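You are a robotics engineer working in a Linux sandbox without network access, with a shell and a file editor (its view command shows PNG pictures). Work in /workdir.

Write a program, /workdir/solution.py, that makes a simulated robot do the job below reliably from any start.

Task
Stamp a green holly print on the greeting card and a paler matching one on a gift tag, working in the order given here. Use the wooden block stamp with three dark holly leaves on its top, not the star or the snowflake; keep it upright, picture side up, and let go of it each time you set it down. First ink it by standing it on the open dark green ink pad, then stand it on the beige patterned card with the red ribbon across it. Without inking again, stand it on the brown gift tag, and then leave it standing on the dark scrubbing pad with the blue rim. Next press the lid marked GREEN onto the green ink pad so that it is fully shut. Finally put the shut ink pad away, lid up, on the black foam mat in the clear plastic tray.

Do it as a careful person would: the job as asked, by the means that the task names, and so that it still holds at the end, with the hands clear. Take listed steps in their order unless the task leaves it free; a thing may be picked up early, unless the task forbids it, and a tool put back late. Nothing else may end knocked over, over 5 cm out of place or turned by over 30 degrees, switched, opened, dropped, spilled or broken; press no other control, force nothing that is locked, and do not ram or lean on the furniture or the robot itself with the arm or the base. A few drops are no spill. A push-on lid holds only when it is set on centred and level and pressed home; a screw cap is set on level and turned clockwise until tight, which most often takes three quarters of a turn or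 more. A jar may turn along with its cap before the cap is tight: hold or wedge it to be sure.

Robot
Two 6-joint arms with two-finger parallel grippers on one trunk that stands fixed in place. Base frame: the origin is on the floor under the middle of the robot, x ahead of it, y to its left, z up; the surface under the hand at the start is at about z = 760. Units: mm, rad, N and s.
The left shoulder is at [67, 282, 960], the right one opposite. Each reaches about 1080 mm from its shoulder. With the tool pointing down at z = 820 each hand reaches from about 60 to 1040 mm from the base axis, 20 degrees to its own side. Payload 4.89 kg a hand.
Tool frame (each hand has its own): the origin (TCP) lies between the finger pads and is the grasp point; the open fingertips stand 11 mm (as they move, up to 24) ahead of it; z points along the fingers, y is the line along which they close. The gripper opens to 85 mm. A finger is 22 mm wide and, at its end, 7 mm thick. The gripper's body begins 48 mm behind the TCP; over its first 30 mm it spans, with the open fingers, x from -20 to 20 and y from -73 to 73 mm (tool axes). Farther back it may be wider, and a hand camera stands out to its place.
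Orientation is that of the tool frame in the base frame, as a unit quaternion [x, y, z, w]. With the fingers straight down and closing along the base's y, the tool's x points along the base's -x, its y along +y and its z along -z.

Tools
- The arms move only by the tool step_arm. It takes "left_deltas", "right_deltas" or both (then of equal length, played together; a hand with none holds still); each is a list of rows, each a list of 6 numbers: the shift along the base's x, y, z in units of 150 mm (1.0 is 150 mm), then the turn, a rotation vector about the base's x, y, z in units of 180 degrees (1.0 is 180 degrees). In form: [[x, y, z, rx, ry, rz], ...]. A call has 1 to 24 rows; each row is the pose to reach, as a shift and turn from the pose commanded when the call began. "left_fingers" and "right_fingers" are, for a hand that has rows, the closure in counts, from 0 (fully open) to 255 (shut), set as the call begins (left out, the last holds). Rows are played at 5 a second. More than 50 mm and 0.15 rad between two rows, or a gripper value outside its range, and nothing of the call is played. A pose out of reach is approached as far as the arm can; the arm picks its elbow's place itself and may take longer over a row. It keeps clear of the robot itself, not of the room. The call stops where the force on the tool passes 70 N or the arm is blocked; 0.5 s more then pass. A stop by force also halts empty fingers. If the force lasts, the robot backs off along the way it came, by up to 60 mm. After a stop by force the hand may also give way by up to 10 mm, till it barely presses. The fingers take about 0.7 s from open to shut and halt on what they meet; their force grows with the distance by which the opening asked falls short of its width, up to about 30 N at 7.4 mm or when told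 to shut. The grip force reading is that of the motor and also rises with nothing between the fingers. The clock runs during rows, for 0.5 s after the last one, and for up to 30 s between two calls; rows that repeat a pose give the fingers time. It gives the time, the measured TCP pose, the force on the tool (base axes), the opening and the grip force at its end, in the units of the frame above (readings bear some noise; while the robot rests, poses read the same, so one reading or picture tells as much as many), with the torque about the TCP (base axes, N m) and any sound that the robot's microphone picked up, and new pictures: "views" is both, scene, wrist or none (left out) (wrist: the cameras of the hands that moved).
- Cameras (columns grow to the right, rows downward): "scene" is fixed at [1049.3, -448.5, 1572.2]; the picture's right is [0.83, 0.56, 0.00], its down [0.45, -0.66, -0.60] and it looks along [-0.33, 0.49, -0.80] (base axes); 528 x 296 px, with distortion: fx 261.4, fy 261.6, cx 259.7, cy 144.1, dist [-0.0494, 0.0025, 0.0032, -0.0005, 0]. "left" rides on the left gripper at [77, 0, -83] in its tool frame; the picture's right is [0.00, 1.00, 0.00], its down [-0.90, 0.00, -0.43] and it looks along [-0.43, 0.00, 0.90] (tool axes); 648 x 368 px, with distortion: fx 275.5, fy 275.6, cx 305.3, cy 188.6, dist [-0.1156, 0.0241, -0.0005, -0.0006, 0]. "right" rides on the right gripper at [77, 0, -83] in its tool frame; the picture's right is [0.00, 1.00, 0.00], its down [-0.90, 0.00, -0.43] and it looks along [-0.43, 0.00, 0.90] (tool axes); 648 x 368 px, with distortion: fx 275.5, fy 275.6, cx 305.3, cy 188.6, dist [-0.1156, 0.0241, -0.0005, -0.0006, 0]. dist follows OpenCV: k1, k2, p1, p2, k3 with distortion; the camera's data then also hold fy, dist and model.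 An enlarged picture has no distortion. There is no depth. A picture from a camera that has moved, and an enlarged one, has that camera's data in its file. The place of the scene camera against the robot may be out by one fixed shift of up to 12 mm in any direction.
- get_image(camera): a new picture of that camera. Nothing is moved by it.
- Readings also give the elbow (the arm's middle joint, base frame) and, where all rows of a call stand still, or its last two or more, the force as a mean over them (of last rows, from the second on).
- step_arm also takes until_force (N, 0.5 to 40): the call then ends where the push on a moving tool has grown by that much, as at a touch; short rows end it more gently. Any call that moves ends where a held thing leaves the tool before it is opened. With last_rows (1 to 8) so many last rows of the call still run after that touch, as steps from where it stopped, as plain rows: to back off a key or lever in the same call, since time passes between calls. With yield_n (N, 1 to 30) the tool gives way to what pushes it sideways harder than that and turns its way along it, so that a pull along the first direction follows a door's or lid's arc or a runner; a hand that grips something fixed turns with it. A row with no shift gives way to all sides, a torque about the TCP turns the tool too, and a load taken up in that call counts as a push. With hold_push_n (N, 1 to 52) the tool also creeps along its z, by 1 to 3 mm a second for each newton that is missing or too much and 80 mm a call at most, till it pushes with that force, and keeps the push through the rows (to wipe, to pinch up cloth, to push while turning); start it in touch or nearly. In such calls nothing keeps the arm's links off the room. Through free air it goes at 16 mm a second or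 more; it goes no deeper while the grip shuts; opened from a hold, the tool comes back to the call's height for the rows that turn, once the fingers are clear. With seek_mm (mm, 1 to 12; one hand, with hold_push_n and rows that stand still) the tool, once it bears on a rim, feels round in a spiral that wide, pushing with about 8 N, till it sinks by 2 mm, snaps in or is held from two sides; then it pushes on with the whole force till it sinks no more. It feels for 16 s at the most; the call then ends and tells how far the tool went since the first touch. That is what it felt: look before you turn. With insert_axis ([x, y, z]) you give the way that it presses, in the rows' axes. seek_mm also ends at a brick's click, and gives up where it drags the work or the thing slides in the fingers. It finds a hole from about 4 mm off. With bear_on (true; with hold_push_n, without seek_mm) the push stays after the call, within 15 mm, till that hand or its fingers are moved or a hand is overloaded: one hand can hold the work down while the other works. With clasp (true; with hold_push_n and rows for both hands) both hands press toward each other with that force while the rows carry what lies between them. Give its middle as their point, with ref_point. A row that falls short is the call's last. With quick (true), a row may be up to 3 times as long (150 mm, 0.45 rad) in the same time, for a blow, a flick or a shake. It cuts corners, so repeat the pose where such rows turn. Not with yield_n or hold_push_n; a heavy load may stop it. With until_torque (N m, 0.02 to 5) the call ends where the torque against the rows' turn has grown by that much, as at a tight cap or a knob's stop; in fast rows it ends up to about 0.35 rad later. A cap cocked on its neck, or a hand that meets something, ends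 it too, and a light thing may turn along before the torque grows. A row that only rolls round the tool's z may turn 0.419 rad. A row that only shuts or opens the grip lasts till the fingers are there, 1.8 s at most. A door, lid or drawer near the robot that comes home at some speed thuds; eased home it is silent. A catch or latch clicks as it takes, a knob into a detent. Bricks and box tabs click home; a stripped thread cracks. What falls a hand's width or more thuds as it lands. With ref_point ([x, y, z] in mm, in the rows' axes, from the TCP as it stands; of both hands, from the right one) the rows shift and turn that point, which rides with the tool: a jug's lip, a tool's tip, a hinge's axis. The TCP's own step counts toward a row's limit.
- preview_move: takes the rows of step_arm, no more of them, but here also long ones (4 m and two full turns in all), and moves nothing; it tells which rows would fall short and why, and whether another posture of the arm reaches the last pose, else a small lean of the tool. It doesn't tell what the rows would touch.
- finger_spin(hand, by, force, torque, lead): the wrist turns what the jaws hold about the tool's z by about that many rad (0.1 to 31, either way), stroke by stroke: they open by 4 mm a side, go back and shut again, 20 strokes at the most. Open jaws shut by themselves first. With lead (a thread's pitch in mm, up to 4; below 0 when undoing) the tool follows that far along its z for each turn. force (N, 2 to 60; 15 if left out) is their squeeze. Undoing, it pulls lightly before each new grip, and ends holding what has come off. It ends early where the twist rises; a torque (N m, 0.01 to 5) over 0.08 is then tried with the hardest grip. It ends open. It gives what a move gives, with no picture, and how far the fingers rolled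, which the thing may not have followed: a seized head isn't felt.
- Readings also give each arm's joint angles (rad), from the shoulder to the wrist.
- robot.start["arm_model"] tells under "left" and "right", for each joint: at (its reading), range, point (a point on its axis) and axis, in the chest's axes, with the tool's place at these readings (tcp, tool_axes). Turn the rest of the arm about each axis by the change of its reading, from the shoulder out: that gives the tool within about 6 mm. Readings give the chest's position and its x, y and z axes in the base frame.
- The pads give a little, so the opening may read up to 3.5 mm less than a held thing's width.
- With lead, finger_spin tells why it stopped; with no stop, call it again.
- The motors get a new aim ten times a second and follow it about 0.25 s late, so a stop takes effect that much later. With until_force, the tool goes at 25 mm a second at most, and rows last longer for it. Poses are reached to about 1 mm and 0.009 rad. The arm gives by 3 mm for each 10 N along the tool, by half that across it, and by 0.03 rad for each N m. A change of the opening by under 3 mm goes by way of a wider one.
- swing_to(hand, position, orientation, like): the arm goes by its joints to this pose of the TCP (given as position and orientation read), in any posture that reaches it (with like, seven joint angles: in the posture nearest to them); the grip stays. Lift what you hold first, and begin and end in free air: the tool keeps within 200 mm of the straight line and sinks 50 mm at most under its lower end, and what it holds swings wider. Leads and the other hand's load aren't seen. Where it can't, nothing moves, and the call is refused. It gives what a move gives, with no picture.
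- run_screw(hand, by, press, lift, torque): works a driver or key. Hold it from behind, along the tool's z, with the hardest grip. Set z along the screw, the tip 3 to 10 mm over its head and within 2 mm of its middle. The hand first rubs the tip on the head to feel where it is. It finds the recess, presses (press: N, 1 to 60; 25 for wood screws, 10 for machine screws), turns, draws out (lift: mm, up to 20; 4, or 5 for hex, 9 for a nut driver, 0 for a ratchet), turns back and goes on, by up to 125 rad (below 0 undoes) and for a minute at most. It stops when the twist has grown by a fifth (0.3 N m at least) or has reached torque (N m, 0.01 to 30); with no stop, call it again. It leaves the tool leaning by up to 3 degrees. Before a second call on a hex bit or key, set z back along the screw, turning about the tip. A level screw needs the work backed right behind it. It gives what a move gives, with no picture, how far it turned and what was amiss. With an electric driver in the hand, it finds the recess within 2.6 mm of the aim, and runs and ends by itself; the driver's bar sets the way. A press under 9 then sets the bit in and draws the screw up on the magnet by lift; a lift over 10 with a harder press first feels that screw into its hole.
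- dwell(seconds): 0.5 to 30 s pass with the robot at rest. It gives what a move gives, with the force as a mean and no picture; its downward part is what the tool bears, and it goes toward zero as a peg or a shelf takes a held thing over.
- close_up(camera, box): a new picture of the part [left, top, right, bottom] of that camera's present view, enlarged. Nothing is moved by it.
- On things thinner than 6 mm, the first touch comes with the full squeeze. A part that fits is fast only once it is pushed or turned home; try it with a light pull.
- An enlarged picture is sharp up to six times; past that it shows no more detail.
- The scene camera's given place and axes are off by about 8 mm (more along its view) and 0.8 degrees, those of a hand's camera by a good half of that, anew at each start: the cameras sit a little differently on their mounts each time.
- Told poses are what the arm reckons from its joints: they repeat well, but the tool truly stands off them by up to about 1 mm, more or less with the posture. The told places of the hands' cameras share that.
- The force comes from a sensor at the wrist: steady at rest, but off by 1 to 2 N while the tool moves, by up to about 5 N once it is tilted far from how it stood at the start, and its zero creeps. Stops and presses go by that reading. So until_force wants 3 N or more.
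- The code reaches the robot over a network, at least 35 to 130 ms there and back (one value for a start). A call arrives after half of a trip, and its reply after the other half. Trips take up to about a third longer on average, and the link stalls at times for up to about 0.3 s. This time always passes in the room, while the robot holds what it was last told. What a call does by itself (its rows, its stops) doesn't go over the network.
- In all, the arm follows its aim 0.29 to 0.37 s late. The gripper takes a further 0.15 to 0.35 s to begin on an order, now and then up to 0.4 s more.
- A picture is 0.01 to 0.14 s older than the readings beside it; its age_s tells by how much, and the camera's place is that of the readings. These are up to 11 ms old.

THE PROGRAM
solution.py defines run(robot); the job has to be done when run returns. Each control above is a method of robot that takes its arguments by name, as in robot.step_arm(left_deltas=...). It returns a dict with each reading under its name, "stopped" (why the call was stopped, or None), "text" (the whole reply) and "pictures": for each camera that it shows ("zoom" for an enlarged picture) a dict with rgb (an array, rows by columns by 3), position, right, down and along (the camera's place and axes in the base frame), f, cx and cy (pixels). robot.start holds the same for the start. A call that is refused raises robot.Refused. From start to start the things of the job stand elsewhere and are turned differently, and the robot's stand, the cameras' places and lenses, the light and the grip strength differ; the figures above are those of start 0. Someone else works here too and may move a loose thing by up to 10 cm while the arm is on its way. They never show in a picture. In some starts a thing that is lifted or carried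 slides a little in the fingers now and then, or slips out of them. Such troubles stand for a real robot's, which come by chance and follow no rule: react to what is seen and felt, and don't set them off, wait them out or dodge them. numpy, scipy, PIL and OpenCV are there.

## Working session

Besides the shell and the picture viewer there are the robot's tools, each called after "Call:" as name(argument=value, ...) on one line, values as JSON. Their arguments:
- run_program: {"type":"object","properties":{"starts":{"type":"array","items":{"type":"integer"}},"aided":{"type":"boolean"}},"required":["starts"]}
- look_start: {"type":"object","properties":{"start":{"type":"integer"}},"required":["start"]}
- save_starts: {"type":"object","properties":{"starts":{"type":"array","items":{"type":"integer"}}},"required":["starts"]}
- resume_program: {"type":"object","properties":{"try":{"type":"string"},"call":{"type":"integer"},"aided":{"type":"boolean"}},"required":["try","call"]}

Start 0 reads:
time: 0.0
left_position: [540.4, 311.3, 1033.5]
left_orientation: [0.0, 1.0, 0.0, 0.0]
left_wrist_force: [0.0, 0.0, 0.0]
left_torque: [0.0, 0.0, 0.0]
left_width: 85.1
left_grip_force: 0.0
left_joint angles: [-0.054, -0.005, 0.0, 1.861, 1.854, 1.571, -0.052]
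left_elbow: [58.1, 412.7, 1385.0]
right_position: [597.7, -235.7, 1067.8]
right_orientation: [0.0, 1.0, 0.0, 0.0]
right_wrist_force: [0.0, 0.0, 0.0]
right_torque: [0.0, 0.0, 0.0]
right_width: 85.1
right_grip_force: 0.0
right_joint angles: [0.093, 0.157, 0.0, 1.592, 1.751, 1.571, 0.093]
right_elbow: [125.9, -407.1, 1380.1]
chest position: [-0.1, -0.2, 960.0]
chest axes: [[1.0, -0.0002, 0.0], [0.0002, 1.0, 0.0], [0.0, 0.0, 1.0]]
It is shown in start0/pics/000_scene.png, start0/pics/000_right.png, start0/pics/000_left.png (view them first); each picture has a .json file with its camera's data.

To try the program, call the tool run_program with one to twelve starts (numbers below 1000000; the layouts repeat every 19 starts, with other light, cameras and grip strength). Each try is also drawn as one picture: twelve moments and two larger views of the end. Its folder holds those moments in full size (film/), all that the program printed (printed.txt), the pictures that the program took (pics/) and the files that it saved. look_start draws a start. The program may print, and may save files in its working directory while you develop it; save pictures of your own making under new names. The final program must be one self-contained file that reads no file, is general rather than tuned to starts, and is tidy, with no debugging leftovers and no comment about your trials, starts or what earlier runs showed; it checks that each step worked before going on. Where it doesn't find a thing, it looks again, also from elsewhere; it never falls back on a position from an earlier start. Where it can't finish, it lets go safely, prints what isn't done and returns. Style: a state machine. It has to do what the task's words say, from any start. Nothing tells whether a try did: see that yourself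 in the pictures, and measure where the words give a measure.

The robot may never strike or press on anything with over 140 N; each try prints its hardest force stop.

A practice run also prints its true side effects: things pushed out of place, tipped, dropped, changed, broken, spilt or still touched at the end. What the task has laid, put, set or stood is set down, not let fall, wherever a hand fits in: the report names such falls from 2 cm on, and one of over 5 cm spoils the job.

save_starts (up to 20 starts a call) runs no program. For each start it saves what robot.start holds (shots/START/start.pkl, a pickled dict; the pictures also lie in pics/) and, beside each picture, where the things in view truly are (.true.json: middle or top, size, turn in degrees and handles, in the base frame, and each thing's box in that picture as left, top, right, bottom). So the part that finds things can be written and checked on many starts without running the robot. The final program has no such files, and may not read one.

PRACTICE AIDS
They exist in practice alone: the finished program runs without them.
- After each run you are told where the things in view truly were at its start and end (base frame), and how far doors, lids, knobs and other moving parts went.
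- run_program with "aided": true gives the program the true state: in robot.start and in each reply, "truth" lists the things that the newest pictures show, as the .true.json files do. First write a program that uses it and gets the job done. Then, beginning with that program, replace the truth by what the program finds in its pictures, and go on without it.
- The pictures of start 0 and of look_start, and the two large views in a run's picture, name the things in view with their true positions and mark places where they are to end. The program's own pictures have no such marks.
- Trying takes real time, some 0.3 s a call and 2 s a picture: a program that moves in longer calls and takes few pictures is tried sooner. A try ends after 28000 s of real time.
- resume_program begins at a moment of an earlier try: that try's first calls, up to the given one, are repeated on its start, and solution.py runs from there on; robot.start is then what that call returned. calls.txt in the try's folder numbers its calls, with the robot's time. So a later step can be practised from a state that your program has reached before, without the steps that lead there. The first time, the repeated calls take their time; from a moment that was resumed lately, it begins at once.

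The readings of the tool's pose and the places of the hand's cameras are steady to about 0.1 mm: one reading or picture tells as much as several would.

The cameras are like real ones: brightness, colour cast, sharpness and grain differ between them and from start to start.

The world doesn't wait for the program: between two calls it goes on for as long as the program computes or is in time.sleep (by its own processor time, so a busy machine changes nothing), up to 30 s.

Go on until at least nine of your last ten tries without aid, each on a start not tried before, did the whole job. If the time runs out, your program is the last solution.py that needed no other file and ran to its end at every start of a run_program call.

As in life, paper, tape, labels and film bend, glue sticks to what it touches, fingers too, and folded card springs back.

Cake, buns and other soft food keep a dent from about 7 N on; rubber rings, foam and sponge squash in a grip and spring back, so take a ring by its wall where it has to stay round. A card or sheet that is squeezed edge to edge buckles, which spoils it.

```bash
cd /workdir; ls -laR . | head -50; cat start0/pics/*.json; nproc; free -g; python3 -V; python3 -c "import cv2, scipy, numpy; print(cv2.__version__, scipy.__version__, numpy.__version__)"
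```

```text
.:
total 16
drwxr-xr-x  4 agent agent 4096 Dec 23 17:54 .
drwxr-xr-x 22 root  root  4096 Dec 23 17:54 ..
drwxr-xr-x  2 agent agent 4096 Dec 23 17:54 pics
drwxr-xr-x  3 agent agent 4096 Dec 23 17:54 start0

./pics:
total 8
drwxr-xr-x 2 agent agent 4096 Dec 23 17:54 .
drwxr-xr-x 4 agent agent 4096 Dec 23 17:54 ..

./start0:
total 12
drwxr-xr-x 3 agent agent 4096 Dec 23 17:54 .
drwxr-xr-x 4 agent agent 4096 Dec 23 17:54 ..
drwxr-xr-x 2 agent agent 4096 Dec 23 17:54 pics

./start0/pics:
total 884
drwxr-xr-x 2 agent agent   4096 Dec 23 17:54 .
drwxr-xr-x 3 agent agent   4096 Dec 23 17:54 ..
-rw-r--r-- 1 agent agent    275 Jan  1  1970 000_left.json
-rw-r--r-- 1 agent agent 316375 Jan  1  1970 000_left.png
-rw-r--r-- 1 agent agent    274 Jan  1  1970 000_right.json
-rw-r--r-- 1 agent agent 321829 Jan  1  1970 000_right.png
-rw-r--r-- 1 agent agent    276 Jan  1  1970 000_scene.json
-rw-r--r-- 1 agent agent 240402 Jan  1  1970 000_scene.png
{"position": [463.6, 310.9, 1116.7], "right": [-0.0007, 1.0, -0.0004], "down": [0.9033, 0.0009, 0.4292], "along": [0.4292, -0.0001, -0.9033], "f": 275.5, "cx": 305.3, "cy": 188.6, "fy": 275.6, "dist": [-0.1156, 0.0241, -0.0005, -0.0006, 0], "model": "radial", "age_s": 0.051}{"position": [520.5, -235.3, 1151.8], "right": [0.0004, 1.0, -0.0004], "down": [0.903, -0.0002, 0.4297], "along": [0.4297, -0.0005, -0.903], "f": 275.5, "cx": 305.3, "cy": 188.6, "fy": 275.6, "dist": [-0.1156, 0.0241, -0.0005, -0.0006, 0], "model": "radial", "age_s": 0.027}{"position": [1049.3, -448.5, 1572.2], "right": [0.8288, 0.5596, 0.0], "down": [0.4489, -0.6648, -0.5971], "along": [-0.3341, 0.4949, -0.8022], "f": 261.4, "cx": 259.7, "cy": 144.1, "fy": 261.6, "dist": [-0.0494, 0.0025, 0.0032, -0.0005, 0], "model": "radial", "age_s": 0.059}2
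               total        used        free      shared  buff/cache   available
Mem:               3           0           3           0           0           3
Swap:              0           0           0
Python 3.13.15
4.12.0 1.16.1 2.3.5
```

View /workdir/start0/pics/000_scene.png

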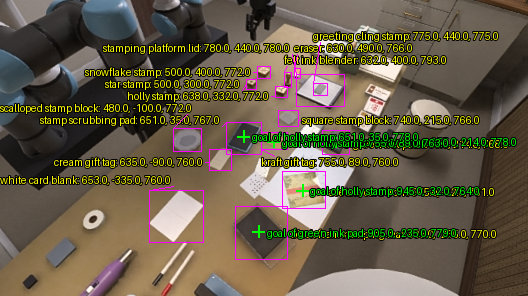

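View /workdir/start0/pics/000_right.png

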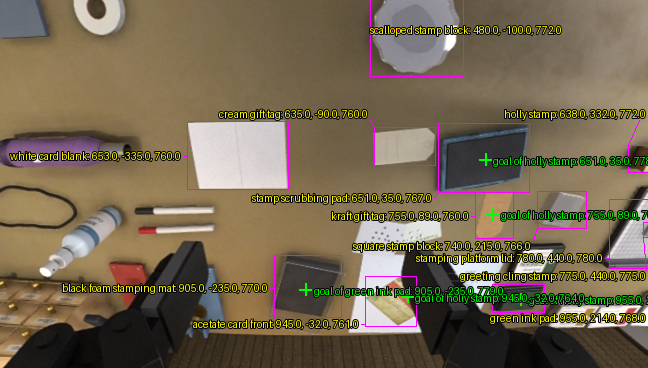

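View /workdir/start0/pics/000_left.png

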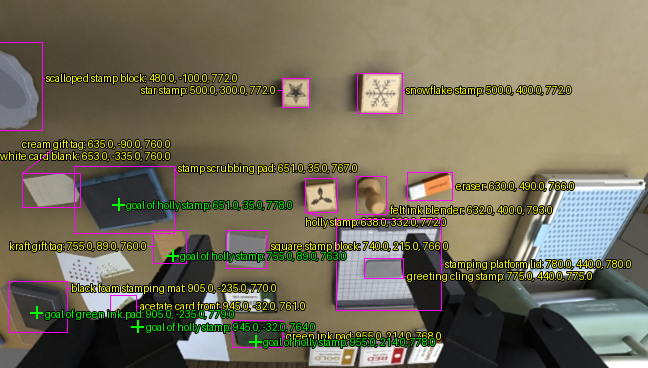

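Call:
save_starts(starts=[0,1,2,3,4,5,6,7,8,9,10,11,12,13,14,15,16,17,18])

```text
shots/0: start.pkl, pics/000_scene.true.json, pics/000_right.true.json, pics/000_left.true.json
shots/1: start.pkl, pics/000_scene.true.json, pics/000_right.true.json, pics/000_left.true.json
shots/2: start.pkl, pics/000_scene.true.json, pics/000_right.true.json, pics/000_left.true.json
shots/3: start.pkl, pics/000_scene.true.json, pics/000_right.true.json, pics/000_left.true.json
shots/4: start.pkl, pics/000_scene.true.json, pics/000_right.true.json, pics/000_left.true.json
shots/5: start.pkl, pics/000_scene.true.json, pics/000_right.true.json, pics/000_left.true.json
shots/6: start.pkl, pics/000_scene.true.json, pics/000_right.true.json, pics/000_left.true.json
shots/7: start.pkl, pics/000_scene.true.json, pics/000_right.true.json, pics/000_left.true.json
shots/8: start.pkl, pics/000_scene.true.json, pics/000_right.true.json, pics/000_left.true.json
shots/9: start.pkl, pics/000_scene.true.json, pics/000_right.true.json, pics/000_left.true.json
shots/10: start.pkl, pics/000_scene.true.json, pics/000_right.true.json, pics/000_left.true.json
shots/11: start.pkl, pics/000_scene.true.json, pics/000_right.true.json, pics/000_left.true.json
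shots/12: start.pkl, pics/000_scene.true.json, pics/000_right.true.json, pics/000_left.true.json
shots/13: start.pkl, pics/000_scene.true.json, pics/000_right.true.json, pics/000_left.true.json
shots/14: start.pkl, pics/000_scene.true.json, pics/000_right.true.json, pics/000_left.true.json
shots/15: start.pkl, pics/000_scene.true.json, pics/000_right.true.json, pics/000_left.true.json
shots/16: start.pkl, pics/000_scene.true.json, pics/000_right.true.json, pics/000_left.true.json
shots/17: start.pkl, pics/000_scene.true.json, pics/000_right.true.json, pics/000_left.true.json
shots/18: start.pkl, pics/000_scene.true.json, pics/000_right.true.json, pics/000_left.true.json
```

```bash
cd /workdir; ls shots/0 shots/0/pics; cat shots/0/pics/000_scene.true.json; echo; python3 -c "
import pickle
d=pickle.load(open('shots/0/start.pkl','rb'))
for k,v in d.items():
    if k=='pictures':
        for c,p in v.items(): print(c,{a:(b if a!='rgb' else b.shape) for a,b in p.items()})
    else: print(k,v)
"
```

```text
shots/0:
pics
start.pkl

shots/0/pics:
000_left.json
000_left.png
000_left.true.json
000_right.json
000_right.png
000_right.true.json
000_scene.json
000_scene.png
000_scene.true.json
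{"time_s": 0.0, "things": [{"name": "holly stamp", "centre": [638.0, 332.0, 772.0], "size": [40.0, 40.0, 24.0], "yaw": -83.0, "tilt": 0, "foot_top_z": [760.0, 784.0], "box": [275, 86, 287, 97]}, {"name": "green ink pad", "centre": [955.0, 214.0, 768.0], "size": [96.0, 68.0, 16.0], "yaw": -90.0, "tilt": 0, "foot_top_z": [760.0, 775.0], "box": [322, 130, 349, 154]}, {"name": "acetate card front", "centre": [945.0, -32.0, 761.0], "size": [118.0, 122.0, 1.0], "yaw": -137.0, "tilt": 0, "foot_top_z": [760.0, 761.0], "box": [282, 171, 325, 208]}, {"name": "kraft gift tag", "centre": [755.0, 89.0, 760.0], "size": [50.0, 90.0, 0.0], "yaw": -88.0, "tilt": 0, "foot_top_z": [760.0, 760.0], "box": [261, 132, 287, 149]}, {"name": "stamp scrubbing pad", "centre": [651.0, 35.0, 767.0], "size": [136.0, 88.0, 15.0], "yaw": 100.0, "tilt": 0, "foot_top_z": [760.0, 775.0], "box": [226, 122, 261, 154]}, {"name": "black foam stamping mat", "centre": [905.0, -235.0, 770.0], "size": [96.0, 128.0, 12.0], "yaw": -103.0, "tilt": 0, "foot_top_z": [764.0, 776.0], "box": [235, 206, 287, 259]}, {"name": "star stamp", "centre": [500.0, 300.0, 772.0], "size": [32.0, 32.0, 24.0], "yaw": -90.0, "tilt": 0, "foot_top_z": [760.0, 784.0], "box": [246, 79, 256, 89]}, {"name": "felt ink blender", "centre": [632.0, 400.0, 793.0], "size": [34.0, 34.0, 66.0], "yaw": -90.0, "tilt": 0, "foot_top_z": [760.0, 826.0], "box": [284, 72, 291, 87]}, {"name": "snowflake stamp", "centre": [500.0, 400.0, 772.0], "size": [45.0, 45.0, 24.0], "yaw": -90.0, "tilt": 0, "foot_top_z": [760.0, 784.0], "box": [257, 66, 270, 78]}, {"name": "white card blank", "centre": [653.0, -335.0, 760.0], "size": [105.0, 140.0, 0.0], "yaw": 1.0, "tilt": 0, "foot_top_z": [760.0, 760.0], "box": [149, 190, 203, 242]}, {"name": "eraser", "centre": [630.0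, 490.0, 766.0], "size": [62.0, 22.0, 12.0], "yaw": -70.0, "tilt": 0, "foot_top_z": [760.0, 772.0], "box": [294, 68, 300, 78]}, {"name": "cream gift tag", "centre": [635.0, -90.0, 760.0], "size": [50.0, 90.0, 0.0], "yaw": 7.0, "tilt": 0, "foot_top_z": [760.0, 760.0], "box": [209, 149, 231, 170]}, {"name": "scalloped stamp block", "centre": [480.0, -100.0, 772.0], "size": [104.0, 104.0, 13.0], "yaw": -90.0, "tilt": 0, "foot_top_z": [765.0, 778.0], "box": [173, 128, 201, 151]}, {"name": "square stamp block", "centre": [740.0, 215.0, 766.0], "size": [60.0, 60.0, 13.0], "yaw": -99.0, "tilt": 0, "foot_top_z": [760.0, 773.0], "box": [278, 110, 298, 126]}, {"name": "stamping platform lid", "centre": [780.0, 440.0, 780.0], "handles": [[686.0, 440.0, 779.0]], "moves": "turns", "axis": [0.0, 1.0, 0.0], "pivot": [860.0, 440.0, 780.0], "now": -0.2, "shut_open": [0.0, 115.0], "box": [296, 74, 344, 106]}, {"name": "greeting cling stamp", "centre": [775.0, 440.0, 775.0], "size": [66.0, 36.0, 6.0], "yaw": -90.0, "tilt": 180, "foot_top_z": [772.0, 778.0], "box": [313, 83, 327, 95]}]}
stopped None
text time: 0.0
left_position: [540.4, 311.3, 1033.5]
left_orientation: [0.0, 1.0, 0.0, 0.0]
left_wrist_force: [0.0, 0.0, 0.0]
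left_torque: [0.0, 0.0, 0.0]
left_width: 85.1
left_grip_force: 0.0
left_joint angles: [-0.054, -0.005, 0.0, 1.861, 1.854, 1.571, -0.052]
left_elbow: [58.1, 412.7, 1385.0]
right_position: [597.7, -235.7, 1067.8]
right_orientation: [0.0, 1.0, 0.0, 0.0]
right_wrist_force: [0.0, 0.0, 0.0]
right_torque: [0.0, 0.0, 0.0]
right_width: 85.1
right_grip_force: 0.0
right_joint angles: [0.093, 0.157, 0.0, 1.592, 1.751, 1.571, 0.093]
right_elbow: [125.9, -407.1, 1380.1]
chest position: [-0.1, -0.2, 960.0]
chest axes: [[1.0, -0.0002, 0.0], [0.0002, 1.0, 0.0], [0.0, 0.0, 1.0]]
time 0.0
left_position [540.4, 311.3, 1033.5]
left_orientation [0.0, 1.0, 0.0, 0.0]
left_wrist_force [0.0, 0.0, 0.0]
left_torque [0.0, 0.0, 0.0]
left_width 85.1
left_grip_force 0.0
left_joint angles [-0.054, -0.005, 0.0, 1.861, 1.854, 1.571, -0.052]
left_elbow [58.1, 412.7, 1385.0]
right_position [597.7, -235.7, 1067.8]
right_orientation [0.0, 1.0, 0.0, 0.0]
right_wrist_force [0.0, 0.0, 0.0]
right_torque [0.0, 0.0, 0.0]
right_width 85.1
right_grip_force 0.0
right_joint angles [0.093, 0.157, 0.0, 1.592, 1.751, 1.571, 0.093]
right_elbow [125.9, -407.1, 1380.1]
chest position [-0.1, -0.2, 960.0]
chest axes [[1.0, -0.0002, 0.0], [0.0002, 1.0, 0.0], [0.0, 0.0, 1.0]]
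scene {'position': array([1049.3, -448.5, 1572.2]), 'right': array([0.8288, 0.5596, 0.    ]), 'down': array([ 0.4489, -0.6648, -0.5971]), 'along': array([-0.3341,  0.4949, -0.8022]), 'f': 261.4, 'cx': 259.7, 'cy': 144.1, 'fy': 261.6, 'dist': array([-0.0494,  0.0025,  0.0032, -0.0005,  0.    ]), 'model': 'radial', 'age_s': 0.059, 'rgb': (296, 528, 3)}
right {'position': array([ 520.5, -235.3, 1151.8]), 'right': array([ 4.e-04,  1.e+00, -4.e-04]), 'down': array([ 9.030e-01, -2.000e-04,  4.297e-01]), 'along': array([ 4.297e-01, -5.000e-04, -9.030e-01]), 'f': 275.5, 'cx': 305.3, 'cy': 188.6, 'fy': 275.6, 'dist': array([-0.1156,  0.0241, -0.0005, -0.0006,  0.    ]), 'model': 'radial', 'age_s': 0.027, 'rgb': (368, 648, 3)}
left {'position': array([ 463.6,  310.9, 1116.7]), 'right': array([-7.e-04,  1.e+00, -4.e-04]), 'down': array([9.033e-01, 9.000e-04, 4.292e-01]), 'along': array([ 4.292e-01, -1.000e-04, -9.033e-01]), 'f': 275.5, 'cx': 305.3, 'cy': 188.6, 'fy': 275.6, 'dist': array([-0.1156,  0.0241, -0.0005, -0.0006,  0.    ]), 'model': 'radial', 'age_s': 0.051, 'rgb': (368, 648, 3)}
arm_model {'left': {'at': [-0.05341, -0.00611, 0.0, 1.86, 1.85406, 1.57062, -0.05271], 'range': [[-2.96706, 2.96706], [-1.65806, 1.95477], [0.0, 0.0], [0.03491, 2.86234], [-1.15192, 4.76475], [-2.96706, 2.96706], [-3.05433, 3.05433]], 'point': [[60.0, 420.0, 0.0], [67.4, 282.2, 0.0], [67.4, 282.2, 0.0], [57.8, 412.9, 425.0], [433.6, 432.9, 315.5], [440.4, 306.1, 315.5], [540.3, 311.4, 215.5]], 'axis': [[0.0, 0.0, -1.0], [-0.0533, 0.9986, 0.0], [0.0, 0.0, 0.0], [-0.0533, 0.9986, 0.0], [0.0533, -0.9986, 0.0], [0.9986, 0.0533, 0.0001], [-0.0001, 0.0002, 1.0]], 'slides': [False, False, False, False, False, False, False], 'tcp': [540.3, 311.4, 73.4], 'tool_axes': [[-1.0, -0.0006, -0.0001], [-0.0006,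 1.0, -0.0002], [0.0001, -0.0002, -1.0]]}, 'right': {'at': [0.09268, 0.1576, 0.0, 1.59244, 1.75039, 1.5708, 0.09303], 'range': [[-2.96706, 2.96706], [-1.65806, 1.95477], [0.0, 0.0], [0.03491, 2.86234], [-1.15192, 4.76475], [-2.96706, 2.96706], [-3.05433, 3.05433]], 'point': [[60.0, -420.0, 0.0], [47.2, -282.6, 0.0], [47.2, -282.6, 0.0], [125.8, -406.9, 419.7], [509.9, -371.2, 349.9], [498.1, -244.7, 349.9], [597.7, -235.5, 249.9]], 'axis': [[0.0, 0.0, 1.0], [-0.0925, 0.9957, 0.0], [0.0, 0.0, 0.0], [-0.0925, 0.9957, 0.0], [0.0925, -0.9957, 0.0], [-0.9957, -0.0925, -0.0004], [0.0004, 0.0, -1.0]], 'slides': [False, False, False, False, False, False, False], 'tcp': [597.8, -235.5, 107.8], 'tool_axes': [[-1.0, 0.0004, -0.0004], [0.0004, 1.0, 0.0], [0.0004, 0.0, -1.0]]}}
```

```bash
cd /workdir; mkdir -p view; python3 -c "
import pickle,cv2,numpy as np
d=pickle.load(open('shots/0/start.pkl','rb'))
for c,p in d['pictures'].items():
    cv2.imwrite(f'view/s0_{c}.png',cv2.resize(p['rgb'][:,:,::-1],None,fx=3 if c=='scene' else 2.5,fy=3 if c=='scene' else 2.5,interpolation=cv2.INTER_CUBIC))
"
```

```text
(no output)
```

View /workdir/view/s0_scene.png

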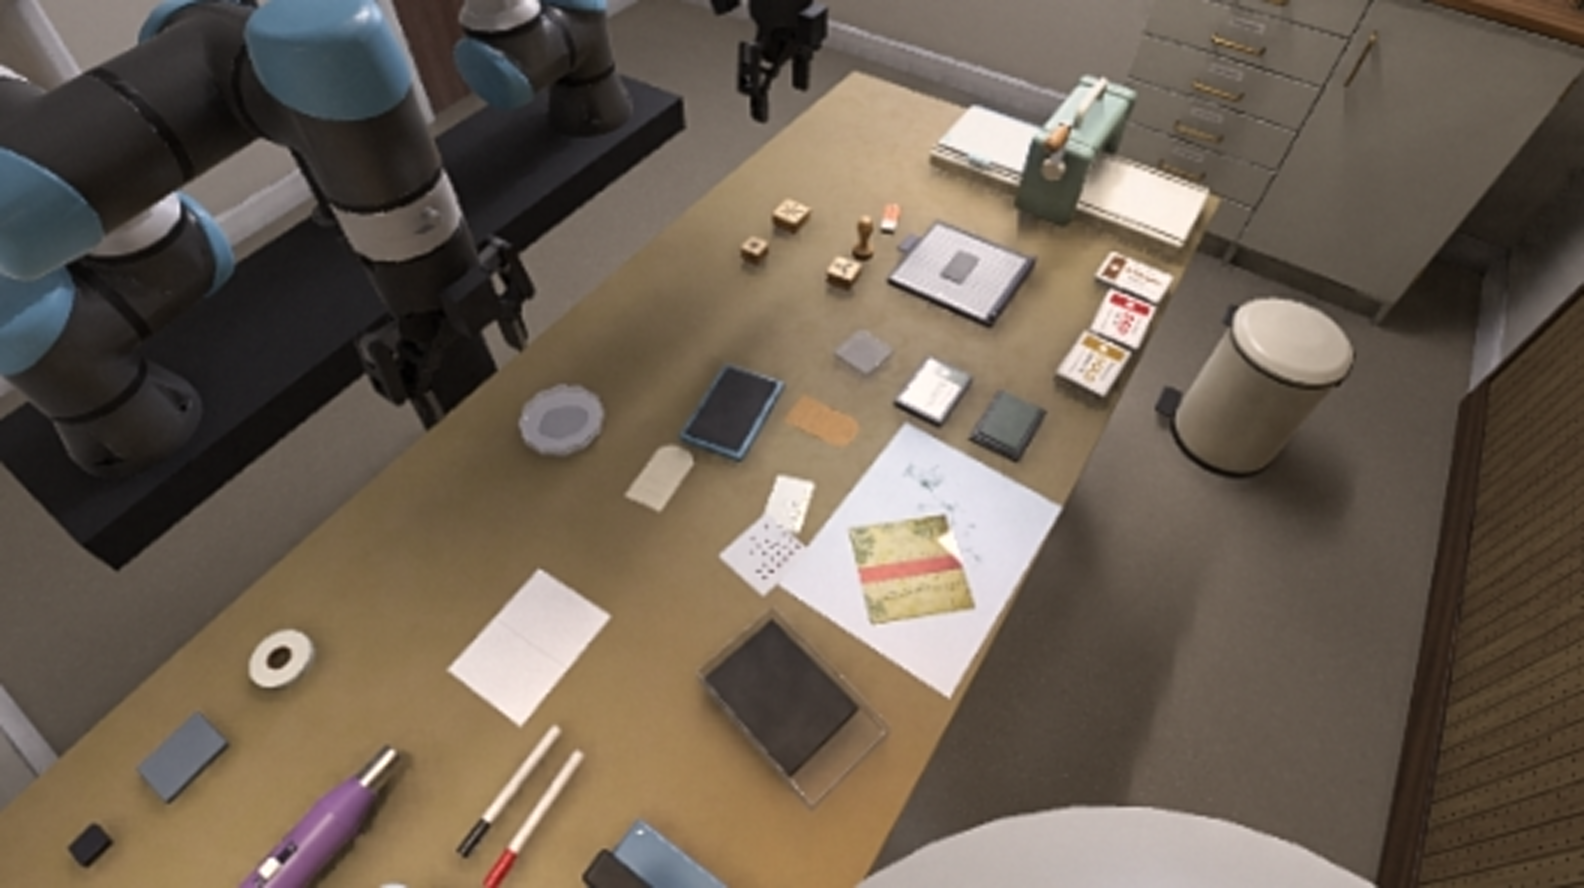

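```bash
cd /workdir; python3 -c "
import json,collections
T=collections.defaultdict(dict)
for s in range(19):
    for c in ['scene','left','right']:
        for t in json.load(open(f'shots/{s}/pics/000_{c}.true.json'))['things']:
            T[t['name']][s]=t
for n,v in T.items():
    print(n, len(v), next(iter(v.values())).get('size'))
    for s,t in sorted(v.items()):
        print('    ',s,t['centre'],t.get('yaw'),t.get('tilt'),t.get('size'),t.get('foot_top_z')) if n in ('holly stamp','green ink pad','acetate card front','kraft gift tag','stamp scrubbing pad','black foam stamping mat') or 'lid' in n and 'platform' not in n else None
import pickle
for s in range(19):
    d=pickle.load(open(f'shots/{s}/start.pkl','rb'))
    print(s,d['left_position'],d['right_position'],d['chest position'],d['pictures']['scene']['position'],d['pictures']['scene']['f'],d['pictures']['left']['f'],d['pictures']['left']['rgb'].shape,d['pictures']['scene']['rgb'].shape)
"
```

```text
holly stamp 19 [40.0, 40.0, 24.0]
     0 [638.0, 332.0, 772.0] -83.0 0 [40.0, 40.0, 24.0] [760.0, 784.0]
     1 [572.0, 113.0, 772.0] 93.0 0 [40.0, 40.0, 24.0] [760.0, 784.0]
     2 [742.0, 306.0, 772.0] 120.0 0 [40.0, 40.0, 24.0] [760.0, 784.0]
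     3 [731.0, 241.0, 772.0] 7.0 0 [40.0, 40.0, 24.0] [760.0, 784.0]
     4 [838.0, 318.0, 772.0] 0.0 0 [40.0, 40.0, 24.0] [760.0, 784.0]
     5 [641.0, 241.0, 772.0] 107.0 0 [40.0, 40.0, 24.0] [760.0, 784.0]
     6 [794.0, 319.0, 772.0] 42.0 0 [40.0, 40.0, 24.0] [760.0, 784.0]
     7 [522.0, 203.0, 772.0] 6.0 0 [40.0, 40.0, 24.0] [760.0, 784.0]
     8 [562.0, 208.0, 772.0] 21.0 0 [40.0, 40.0, 24.0] [760.0, 784.0]
     9 [755.0, 46.0, 772.0] 28.0 0 [40.0, 40.0, 24.0] [760.0, 784.0]
     10 [615.0, 263.0, 772.0] 57.0 0 [40.0, 40.0, 24.0] [760.0, 784.0]
     11 [511.0, 170.0, 772.0] 163.0 0 [40.0, 40.0, 24.0] [760.0, 784.0]
     12 [732.0, 248.0, 772.0] -100.0 0 [40.0, 40.0, 24.0] [760.0, 784.0]
     13 [622.0, 194.0, 772.0] -78.0 0 [40.0, 40.0, 24.0] [760.0, 784.0]
     14 [553.0, 220.0, 772.0] -52.0 0 [40.0, 40.0, 24.0] [760.0, 784.0]
     15 [519.0, 220.0, 772.0] -112.0 0 [40.0, 40.0, 24.0] [760.0, 784.0]
     16 [693.0, 244.0, 772.0] 142.0 0 [40.0, 40.0, 24.0] [760.0, 784.0]
     17 [644.0, 259.0, 772.0] 112.0 0 [40.0, 40.0, 24.0] [760.0, 784.0]
     18 [652.0, 319.0, 772.0] 130.0 0 [40.0, 40.0, 24.0] [760.0, 784.0]
green ink pad 19 [96.0, 68.0, 16.0]
     0 [955.0, 214.0, 768.0] -90.0 0 [96.0, 68.0, 16.0] [760.0, 775.0]
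     1 [936.0, 176.0, 768.0] 40.0 0 [96.0, 68.0, 16.0] [760.0, 775.0]
     2 [897.0, 201.0, 768.0] 89.0 0 [96.0, 68.0, 16.0] [760.0, 775.0]
     3 [913.0, 200.0, 768.0] -13.0 0 [96.0, 68.0, 16.0] [760.0, 775.0]
     4 [920.0, 220.0, 768.0] -90.0 0 [96.0, 68.0, 16.0] [760.0, 775.0]
     5 [916.0, 194.0, 768.0] -53.0 0 [96.0, 68.0, 16.0] [760.0, 775.0]
     6 [943.0, 233.0, 768.0] -29.0 0 [96.0, 68.0, 16.0] [760.0, 775.0]
     7 [893.0, 166.0, 768.0] -2.0 0 [96.0, 68.0, 16.0] [760.0, 775.0]
     8 [840.0, 185.0, 768.0] -97.0 0 [96.0, 68.0, 16.0] [760.0, 775.0]
     9 [915.0, 160.0, 768.0] 161.0 0 [96.0, 68.0, 16.0] [760.0, 775.0]
     10 [900.0, 156.0, 768.0] -111.0 0 [96.0, 68.0, 16.0] [760.0, 775.0]
     11 [863.0, 157.0, 768.0] -132.0 0 [96.0, 68.0, 16.0] [760.0, 775.0]
     12 [870.0, 170.0, 768.0] -90.0 0 [96.0, 68.0, 16.0] [760.0, 775.0]
     13 [895.0, 137.0, 768.0] -121.0 0 [96.0, 68.0, 16.0] [760.0, 775.0]
     14 [897.0, 143.0, 768.0] 160.0 0 [96.0, 68.0, 16.0] [760.0, 775.0]
     15 [879.0, 214.0, 768.0] 0.0 0 [96.0, 68.0, 16.0] [760.0, 775.0]
     16 [931.0, 194.0, 768.0] 71.0 0 [96.0, 68.0, 16.0] [760.0, 775.0]
     17 [911.0, 186.0, 768.0] 78.0 0 [96.0, 68.0, 16.0] [760.0, 775.0]
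     18 [870.0, 220.0, 768.0] -90.0 0 [96.0, 68.0, 16.0] [760.0, 775.0]
acetate card front 19 [118.0, 122.0, 1.0]
     0 [945.0, -32.0, 761.0] -137.0 0 [118.0, 122.0, 1.0] [760.0, 761.0]
     1 [895.0, -82.0, 761.0] -137.0 0 [118.0, 122.0, 1.0] [760.0, 761.0]
     2 [845.0, -32.0, 761.0] -137.0 0 [118.0, 122.0, 1.0] [760.0, 761.0]
     3 [895.0, -82.0, 761.0] -137.0 0 [118.0, 122.0, 1.0] [760.0, 761.0]
     4 [895.0, -32.0, 761.0] -137.0 0 [118.0, 122.0, 1.0] [760.0, 761.0]
     5 [895.0, -82.0, 761.0] -137.0 0 [118.0, 122.0, 1.0] [760.0, 761.0]
     6 [895.0, -32.0, 761.0] -137.0 0 [118.0, 122.0, 1.0] [760.0, 761.0]
     7 [845.0, -82.0, 761.0] -137.0 0 [118.0, 122.0, 1.0] [760.0, 761.0]
     8 [845.0, -82.0, 761.0] -137.0 0 [118.0, 122.0, 1.0] [760.0, 761.0]
     9 [895.0, -81.0, 761.0] -137.0 0 [118.0, 122.0, 1.0] [760.0, 761.0]
     10 [895.0, -82.0, 761.0] -137.0 0 [118.0, 122.0, 1.0] [760.0, 761.0]
     11 [845.0, -82.0, 761.0] -137.0 0 [118.0, 122.0, 1.0] [760.0, 761.0]
     12 [845.0, -82.0, 761.0] -137.0 0 [118.0, 122.0, 1.0] [760.0, 761.0]
     13 [845.0, -132.0, 761.0] -137.0 0 [118.0, 122.0, 1.0] [760.0, 761.0]
     14 [845.0, -132.0, 761.0] -137.0 0 [118.0, 122.0, 1.0] [760.0, 761.0]
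     15 [845.0, -82.0, 761.0] -137.0 0 [118.0, 122.0, 1.0] [760.0, 761.0]
     16 [895.0, -82.0, 761.0] -137.0 0 [118.0, 122.0, 1.0] [760.0, 761.0]
     17 [895.0, -82.0, 761.0] -137.0 0 [118.0, 122.0, 1.0] [760.0, 761.0]
     18 [845.0, -32.0, 761.0] -137.0 0 [118.0, 122.0, 1.0] [760.0, 761.0]
kraft gift tag 19 [50.0, 90.0, 0.0]
     0 [755.0, 89.0, 760.0] -88.0 0 [50.0, 90.0, 0.0] [760.0, 760.0]
     1 [732.0, -10.0, 760.0] 77.0 0 [50.0, 90.0, 0.0] [760.0, 760.0]
     2 [516.0, 201.0, 760.0] -82.0 0 [50.0, 90.0, 0.0] [760.0, 760.0]
     3 [725.0, 49.0, 760.0] 134.0 0 [50.0, 90.0, 0.0] [760.0, 760.0]
     4 [636.0, 120.0, 760.0] -104.0 0 [50.0, 90.0, 0.0] [760.0, 760.0]
     5 [573.0, 147.0, 760.0] 19.0 0 [50.0, 90.0, 0.0] [760.0, 760.0]
     6 [720.0, 80.0, 760.0] 0.0 0 [50.0, 90.0, 0.0] [760.0, 760.0]
     7 [670.0, 30.0, 760.0] 0.0 0 [50.0, 90.0, 0.0] [760.0, 760.0]
     8 [670.0, 30.0, 760.0] 0.0 0 [50.0, 90.0, 0.0] [760.0, 760.0]
     9 [658.0, -166.0, 760.0] -10.0 0 [50.0, 90.0, 0.0] [760.0, 760.0]
     10 [670.0, 65.0, 760.0] 178.0 0 [50.0, 90.0, 0.0] [760.0, 760.0]
     11 [674.0, 8.0, 760.0] -145.0 0 [50.0, 90.0, 0.0] [760.0, 760.0]
     12 [670.0, 30.0, 760.0] 0.0 0 [50.0, 90.0, 0.0] [760.0, 760.0]
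     13 [529.0, -80.0, 760.0] 93.0 0 [50.0, 90.0, 0.0] [760.0, 760.0]
     14 [558.0, 93.0, 760.0] 5.0 0 [50.0, 90.0, 0.0] [760.0, 760.0]
     15 [608.0, -99.0, 760.0] -26.0 0 [50.0, 90.0, 0.0] [760.0, 760.0]
     16 [708.0, 12.0, 760.0] -104.0 0 [50.0, 90.0, 0.0] [760.0, 760.0]
     17 [729.0, 39.0, 760.0] -87.0 0 [50.0, 90.0, 0.0] [760.0, 760.0]
     18 [597.0, 15.0, 760.0] 121.0 0 [50.0, 90.0, 0.0] [760.0, 760.0]
stamp scrubbing pad 19 [136.0, 88.0, 15.0]
     0 [651.0, 35.0, 767.0] 100.0 0 [136.0, 88.0, 15.0] [760.0, 775.0]
     1 [562.0, 11.0, 767.0] -178.0 0 [136.0, 88.0, 15.0] [760.0, 775.0]
     2 [594.0, 92.0, 767.0] 8.0 0 [136.0, 88.0, 15.0] [760.0, 775.0]
     3 [561.0, 22.0, 767.0] -172.0 0 [136.0, 88.0, 15.0] [760.0, 775.0]
     4 [563.0, 7.0, 767.0] 179.0 0 [136.0, 88.0, 15.0] [760.0, 775.0]
     5 [569.0, -11.0, 767.0] -74.0 0 [136.0, 88.0, 15.0] [760.0, 775.0]
     6 [641.0, 53.0, 767.0] 96.0 0 [136.0, 88.0, 15.0] [760.0, 775.0]
     7 [553.0, -6.0, 767.0] -156.0 0 [136.0, 88.0, 15.0] [760.0, 775.0]
     8 [530.0, 20.0, 767.0] -55.0 0 [136.0, 88.0, 15.0] [760.0, 775.0]
     9 [644.0, 28.0, 767.0] 90.0 0 [136.0, 88.0, 15.0] [760.0, 775.0]
     10 [560.0, 71.0, 767.0] 61.0 0 [136.0, 88.0, 15.0] [760.0, 775.0]
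     11 [539.0, 41.0, 767.0] 178.0 0 [136.0, 88.0, 15.0] [760.0, 775.0]
     12 [583.0, -6.0, 767.0] -96.0 0 [136.0, 88.0, 15.0] [760.0, 775.0]
     13 [524.0, 80.0, 767.0] -76.0 0 [136.0, 88.0, 15.0] [760.0, 775.0]
     14 [583.0, -38.0, 767.0] -99.0 0 [136.0, 88.0, 15.0] [760.0, 775.0]
     15 [559.0, 61.0, 767.0] 179.0 0 [136.0, 88.0, 15.0] [760.0, 775.0]
     16 [561.0, 4.0, 767.0] 29.0 0 [136.0, 88.0, 15.0] [760.0, 775.0]
     17 [616.0, -16.0, 767.0] -91.0 0 [136.0, 88.0, 15.0] [760.0, 775.0]
     18 [515.0, 144.0, 767.0] -14.0 0 [136.0, 88.0, 15.0] [760.0, 775.0]
black foam stamping mat 19 [96.0, 128.0, 12.0]
     0 [905.0, -235.0, 770.0] -103.0 0 [96.0, 128.0, 12.0] [764.0, 776.0]
     1 [855.0, -285.0, 770.0] -103.0 0 [96.0, 128.0, 12.0] [764.0, 776.0]
     2 [805.0, -235.0, 770.0] -103.0 0 [96.0, 128.0, 12.0] [764.0, 776.0]
     3 [855.0, -285.0, 770.0] -103.0 0 [96.0, 128.0, 12.0] [764.0, 776.0]
     4 [855.0, -235.0, 770.0] -103.0 0 [96.0, 128.0, 12.0] [764.0, 776.0]
     5 [855.0, -285.0, 770.0] -103.0 0 [96.0, 128.0, 12.0] [764.0, 776.0]
     6 [855.0, -235.0, 770.0] -103.0 0 [96.0, 128.0, 12.0] [764.0, 776.0]
     7 [805.0, -285.0, 770.0] -103.0 0 [96.0, 128.0, 12.0] [764.0, 776.0]
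     8 [805.0, -285.0, 770.0] -103.0 0 [96.0, 128.0, 12.0] [764.0, 776.0]
     9 [855.0, -285.0, 770.0] -103.0 0 [96.0, 128.0, 12.0] [764.0, 776.0]
     10 [855.0, -285.0, 770.0] -103.0 0 [96.0, 128.0, 12.0] [764.0, 776.0]
     11 [805.0, -285.0, 770.0] -103.0 0 [96.0, 128.0, 12.0] [764.0, 776.0]
     12 [805.0, -285.0, 770.0] -103.0 0 [96.0, 128.0, 12.0] [764.0, 776.0]
     13 [805.0, -335.0, 770.0] -103.0 0 [96.0, 128.0, 12.0] [764.0, 776.0]
     14 [805.0, -335.0, 770.0] -103.0 0 [96.0, 128.0, 12.0] [764.0, 776.0]
     15 [805.0, -285.0, 770.0] -103.0 0 [96.0, 128.0, 12.0] [764.0, 776.0]
     16 [855.0, -285.0, 770.0] -103.0 0 [96.0, 128.0, 12.0] [764.0, 776.0]
     17 [855.0, -285.0, 770.0] -103.0 0 [96.0, 128.0, 12.0] [764.0, 776.0]
     18 [805.0, -235.0, 770.0] -103.0 0 [96.0, 128.0, 12.0] [764.0, 776.0]
star stamp 11 [32.0, 32.0, 24.0]
felt ink blender 19 [34.0, 34.0, 66.0]
snowflake stamp 9 [45.0, 45.0, 24.0]
white card blank 10 [105.0, 140.0, 0.0]
eraser 8 [62.0, 22.0, 12.0]
cream gift tag 17 [50.0, 90.0, 0.0]
scalloped stamp block 11 [104.0, 104.0, 13.0]
square stamp block 14 [60.0, 60.0, 13.0]
stamping platform lid 14 None
greeting cling stamp 13 [66.0, 36.0, 6.0]
black fine liner 1 [11.0, 11.0, 127.0]
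red fine liner 1 [11.0, 11.0, 127.0]
clear plastic tray 3 [105.0, 170.0, 31.0]
pearl sticker sheet 16 [79.0, 72.0, 0.0]
stamp cleaner pump 1 None
stamping platform 11 [160.0, 170.0, 25.0]
gem sticker sheet 11 [72.0, 46.0, 0.0]
gold border sticker 10 [62.0, 5.0, 0.0]
embossing machine crank 4 None
green ink pad lid 5 [96.0, 68.0, 12.0]
     5 [800.0, 160.0, 766.0] -90.0 0 [96.0, 68.0, 12.0] [760.0, 772.0]
     9 [800.0, 160.0, 766.0] -90.0 0 [96.0, 68.0, 12.0] [760.0, 772.0]
     10 [800.0, 160.0, 766.0] -90.0 0 [96.0, 68.0, 12.0] [760.0, 772.0]
     13 [750.0, 110.0, 766.0] -90.0 0 [96.0, 68.0, 12.0] [760.0, 772.0]
     18 [750.0, 210.0, 766.0] -90.0 0 [96.0, 68.0, 12.0] [760.0, 772.0]
silver gem sticker 1 [6.0, 6.0, 2.0]
0 [540.4, 311.3, 1033.5] [597.7, -235.7, 1067.8] [-0.1, -0.2, 960.0] [1049.3 -448.5 1572.2] 261.4 275.5 (368, 648, 3) (296, 528, 3)
1 [597.2, 217.4, 1024.1] [682.7, -330.6, 1022.0] [-0.1, 0.1, 960.1] [1516.6 -526.4 1617.4] 386.3 275.5 (368, 648, 3) (296, 528, 3)
2 [490.5, 356.8, 1021.7] [588.1, -174.6, 1061.6] [0.1, 0.0, 960.1] [ 993.5 -412.9 1575.4] 273.0 275.5 (368, 648, 3) (296, 528, 3)
3 [574.1, 326.1, 1059.7] [618.7, -159.9, 1021.6] [-0.0, -0.1, 960.0] [1306.6 -120.9 1509.9] 312.5 275.5 (368, 648, 3) (296, 528, 3)
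4 [514.5, 337.1, 1021.9] [569.4, -182.9, 995.3] [-0.0, -0.1, 960.1] [1334.3  -69.2 1459.4] 317.7 275.5 (368, 648, 3) (296, 528, 3)
5 [730.3, 311.0, 968.6] [510.8, -230.4, 1020.9] [0.1, 0.1, 960.1] [ 899.6 -523.1 1602.6] 275.7 275.5 (368, 648, 3) (296, 528, 3)
6 [551.4, 301.4, 1068.7] [549.1, -115.8, 993.6] [0.0, -0.0, 960.0] [1444.2  -17.7 1326.7] 364.7 275.5 (368, 648, 3) (296, 528, 3)
7 [516.6, 217.7, 1073.8] [536.3, -162.5, 1040.0] [0.0, 0.1, 960.0] [ 833.5  390.6 1624.2] 307.2 275.5 (368, 648, 3) (296, 528, 3)
8 [585.2, 313.8, 1050.4] [651.6, -188.6, 985.4] [0.1, 0.1, 959.9] [1371.1   92.  1343.7] 375.5 275.5 (368, 648, 3) (296, 528, 3)
9 [643.8, 207.1, 1022.3] [526.6, -193.1, 1070.3] [0.1, -0.0, 960.0] [1526.1 -276.5 1716.5] 386.3 275.5 (368, 648, 3) (296, 528, 3)
10 [679.2, 260.4, 1043.4] [566.7, -249.1, 1030.4] [0.1, -0.0, 960.1] [1082.2 -375.2 1601.4] 261.0 275.5 (368, 648, 3) (296, 528, 3)
11 [581.1, 282.5, 995.3] [580.7, -169.9, 989.7] [0.0, -0.0, 960.0] [1118.3  348.8 1512.7] 342.2 275.5 (368, 648, 3) (296, 528, 3)
12 [672.1, 302.2, 1059.5] [574.5, -239.6, 1007.4] [0.0, 0.1, 959.9] [1327.1 -291.4 1353.1] 341.2 275.5 (368, 648, 3) (296, 528, 3)
13 [580.9, 196.3, 967.8] [578.6, -293.0, 972.0] [-0.1, 0.0, 960.0] [ 830.  -631.  1554.6] 279.7 275.5 (368, 648, 3) (296, 528, 3)
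14 [615.9, 339.0, 993.6] [614.0, -277.5, 988.1] [-0.0, -0.1, 960.1] [1052.1 -434.9 1599.8] 260.4 275.5 (368, 648, 3) (296, 528, 3)
15 [579.6, 263.2, 999.5] [690.7, -237.0, 984.2] [-0.2, 0.1, 960.0] [1175.9 -414.8 1451.2] 275.1 275.5 (368, 648, 3) (296, 528, 3)
16 [656.4, 293.1, 1071.2] [630.0, -177.5, 1071.9] [-0.0, -0.1, 960.0] [1184.6  -43.9 1617.3] 301.2 275.5 (368, 648, 3) (296, 528, 3)
17 [568.3, 262.3, 1061.9] [542.2, -143.0, 1026.4] [-0.1, -0.1, 960.0] [ 947.9  625.8 1405.4] 335.2 275.5 (368, 648, 3) (296, 528, 3)
18 [589.1, 285.4, 1073.7] [529.1, -183.6, 1056.2] [-0.1, -0.1, 960.2] [1275.6 -240.2 1416.3] 310.5 275.5 (368, 648, 3) (296, 528, 3)
```

```bash
cd /workdir; python3 -c "
import pickle,cv2,numpy as np
ims=[]
for s in range(19):
    d=pickle.load(open(f'shots/{s}/start.pkl','rb'))
    im=d['pictures']['scene']['rgb'][:,:,::-1].copy()
    im=cv2.resize(im,(792,444),interpolation=cv2.INTER_CUBIC)
    cv2.putText(im,str(s),(10,30),0,1,(0,255,255),2)
    ims.append(im)
ims+= [ims[0]*0]*5
for k in range(4):
    g=ims[k*6:k*6+6]
    cv2.imwrite(f'view/sc{k}.png',np.vstack([np.hstack(g[i*2:i*2+2]) for i in range(3)]))
"
```

```text
(no output)
```

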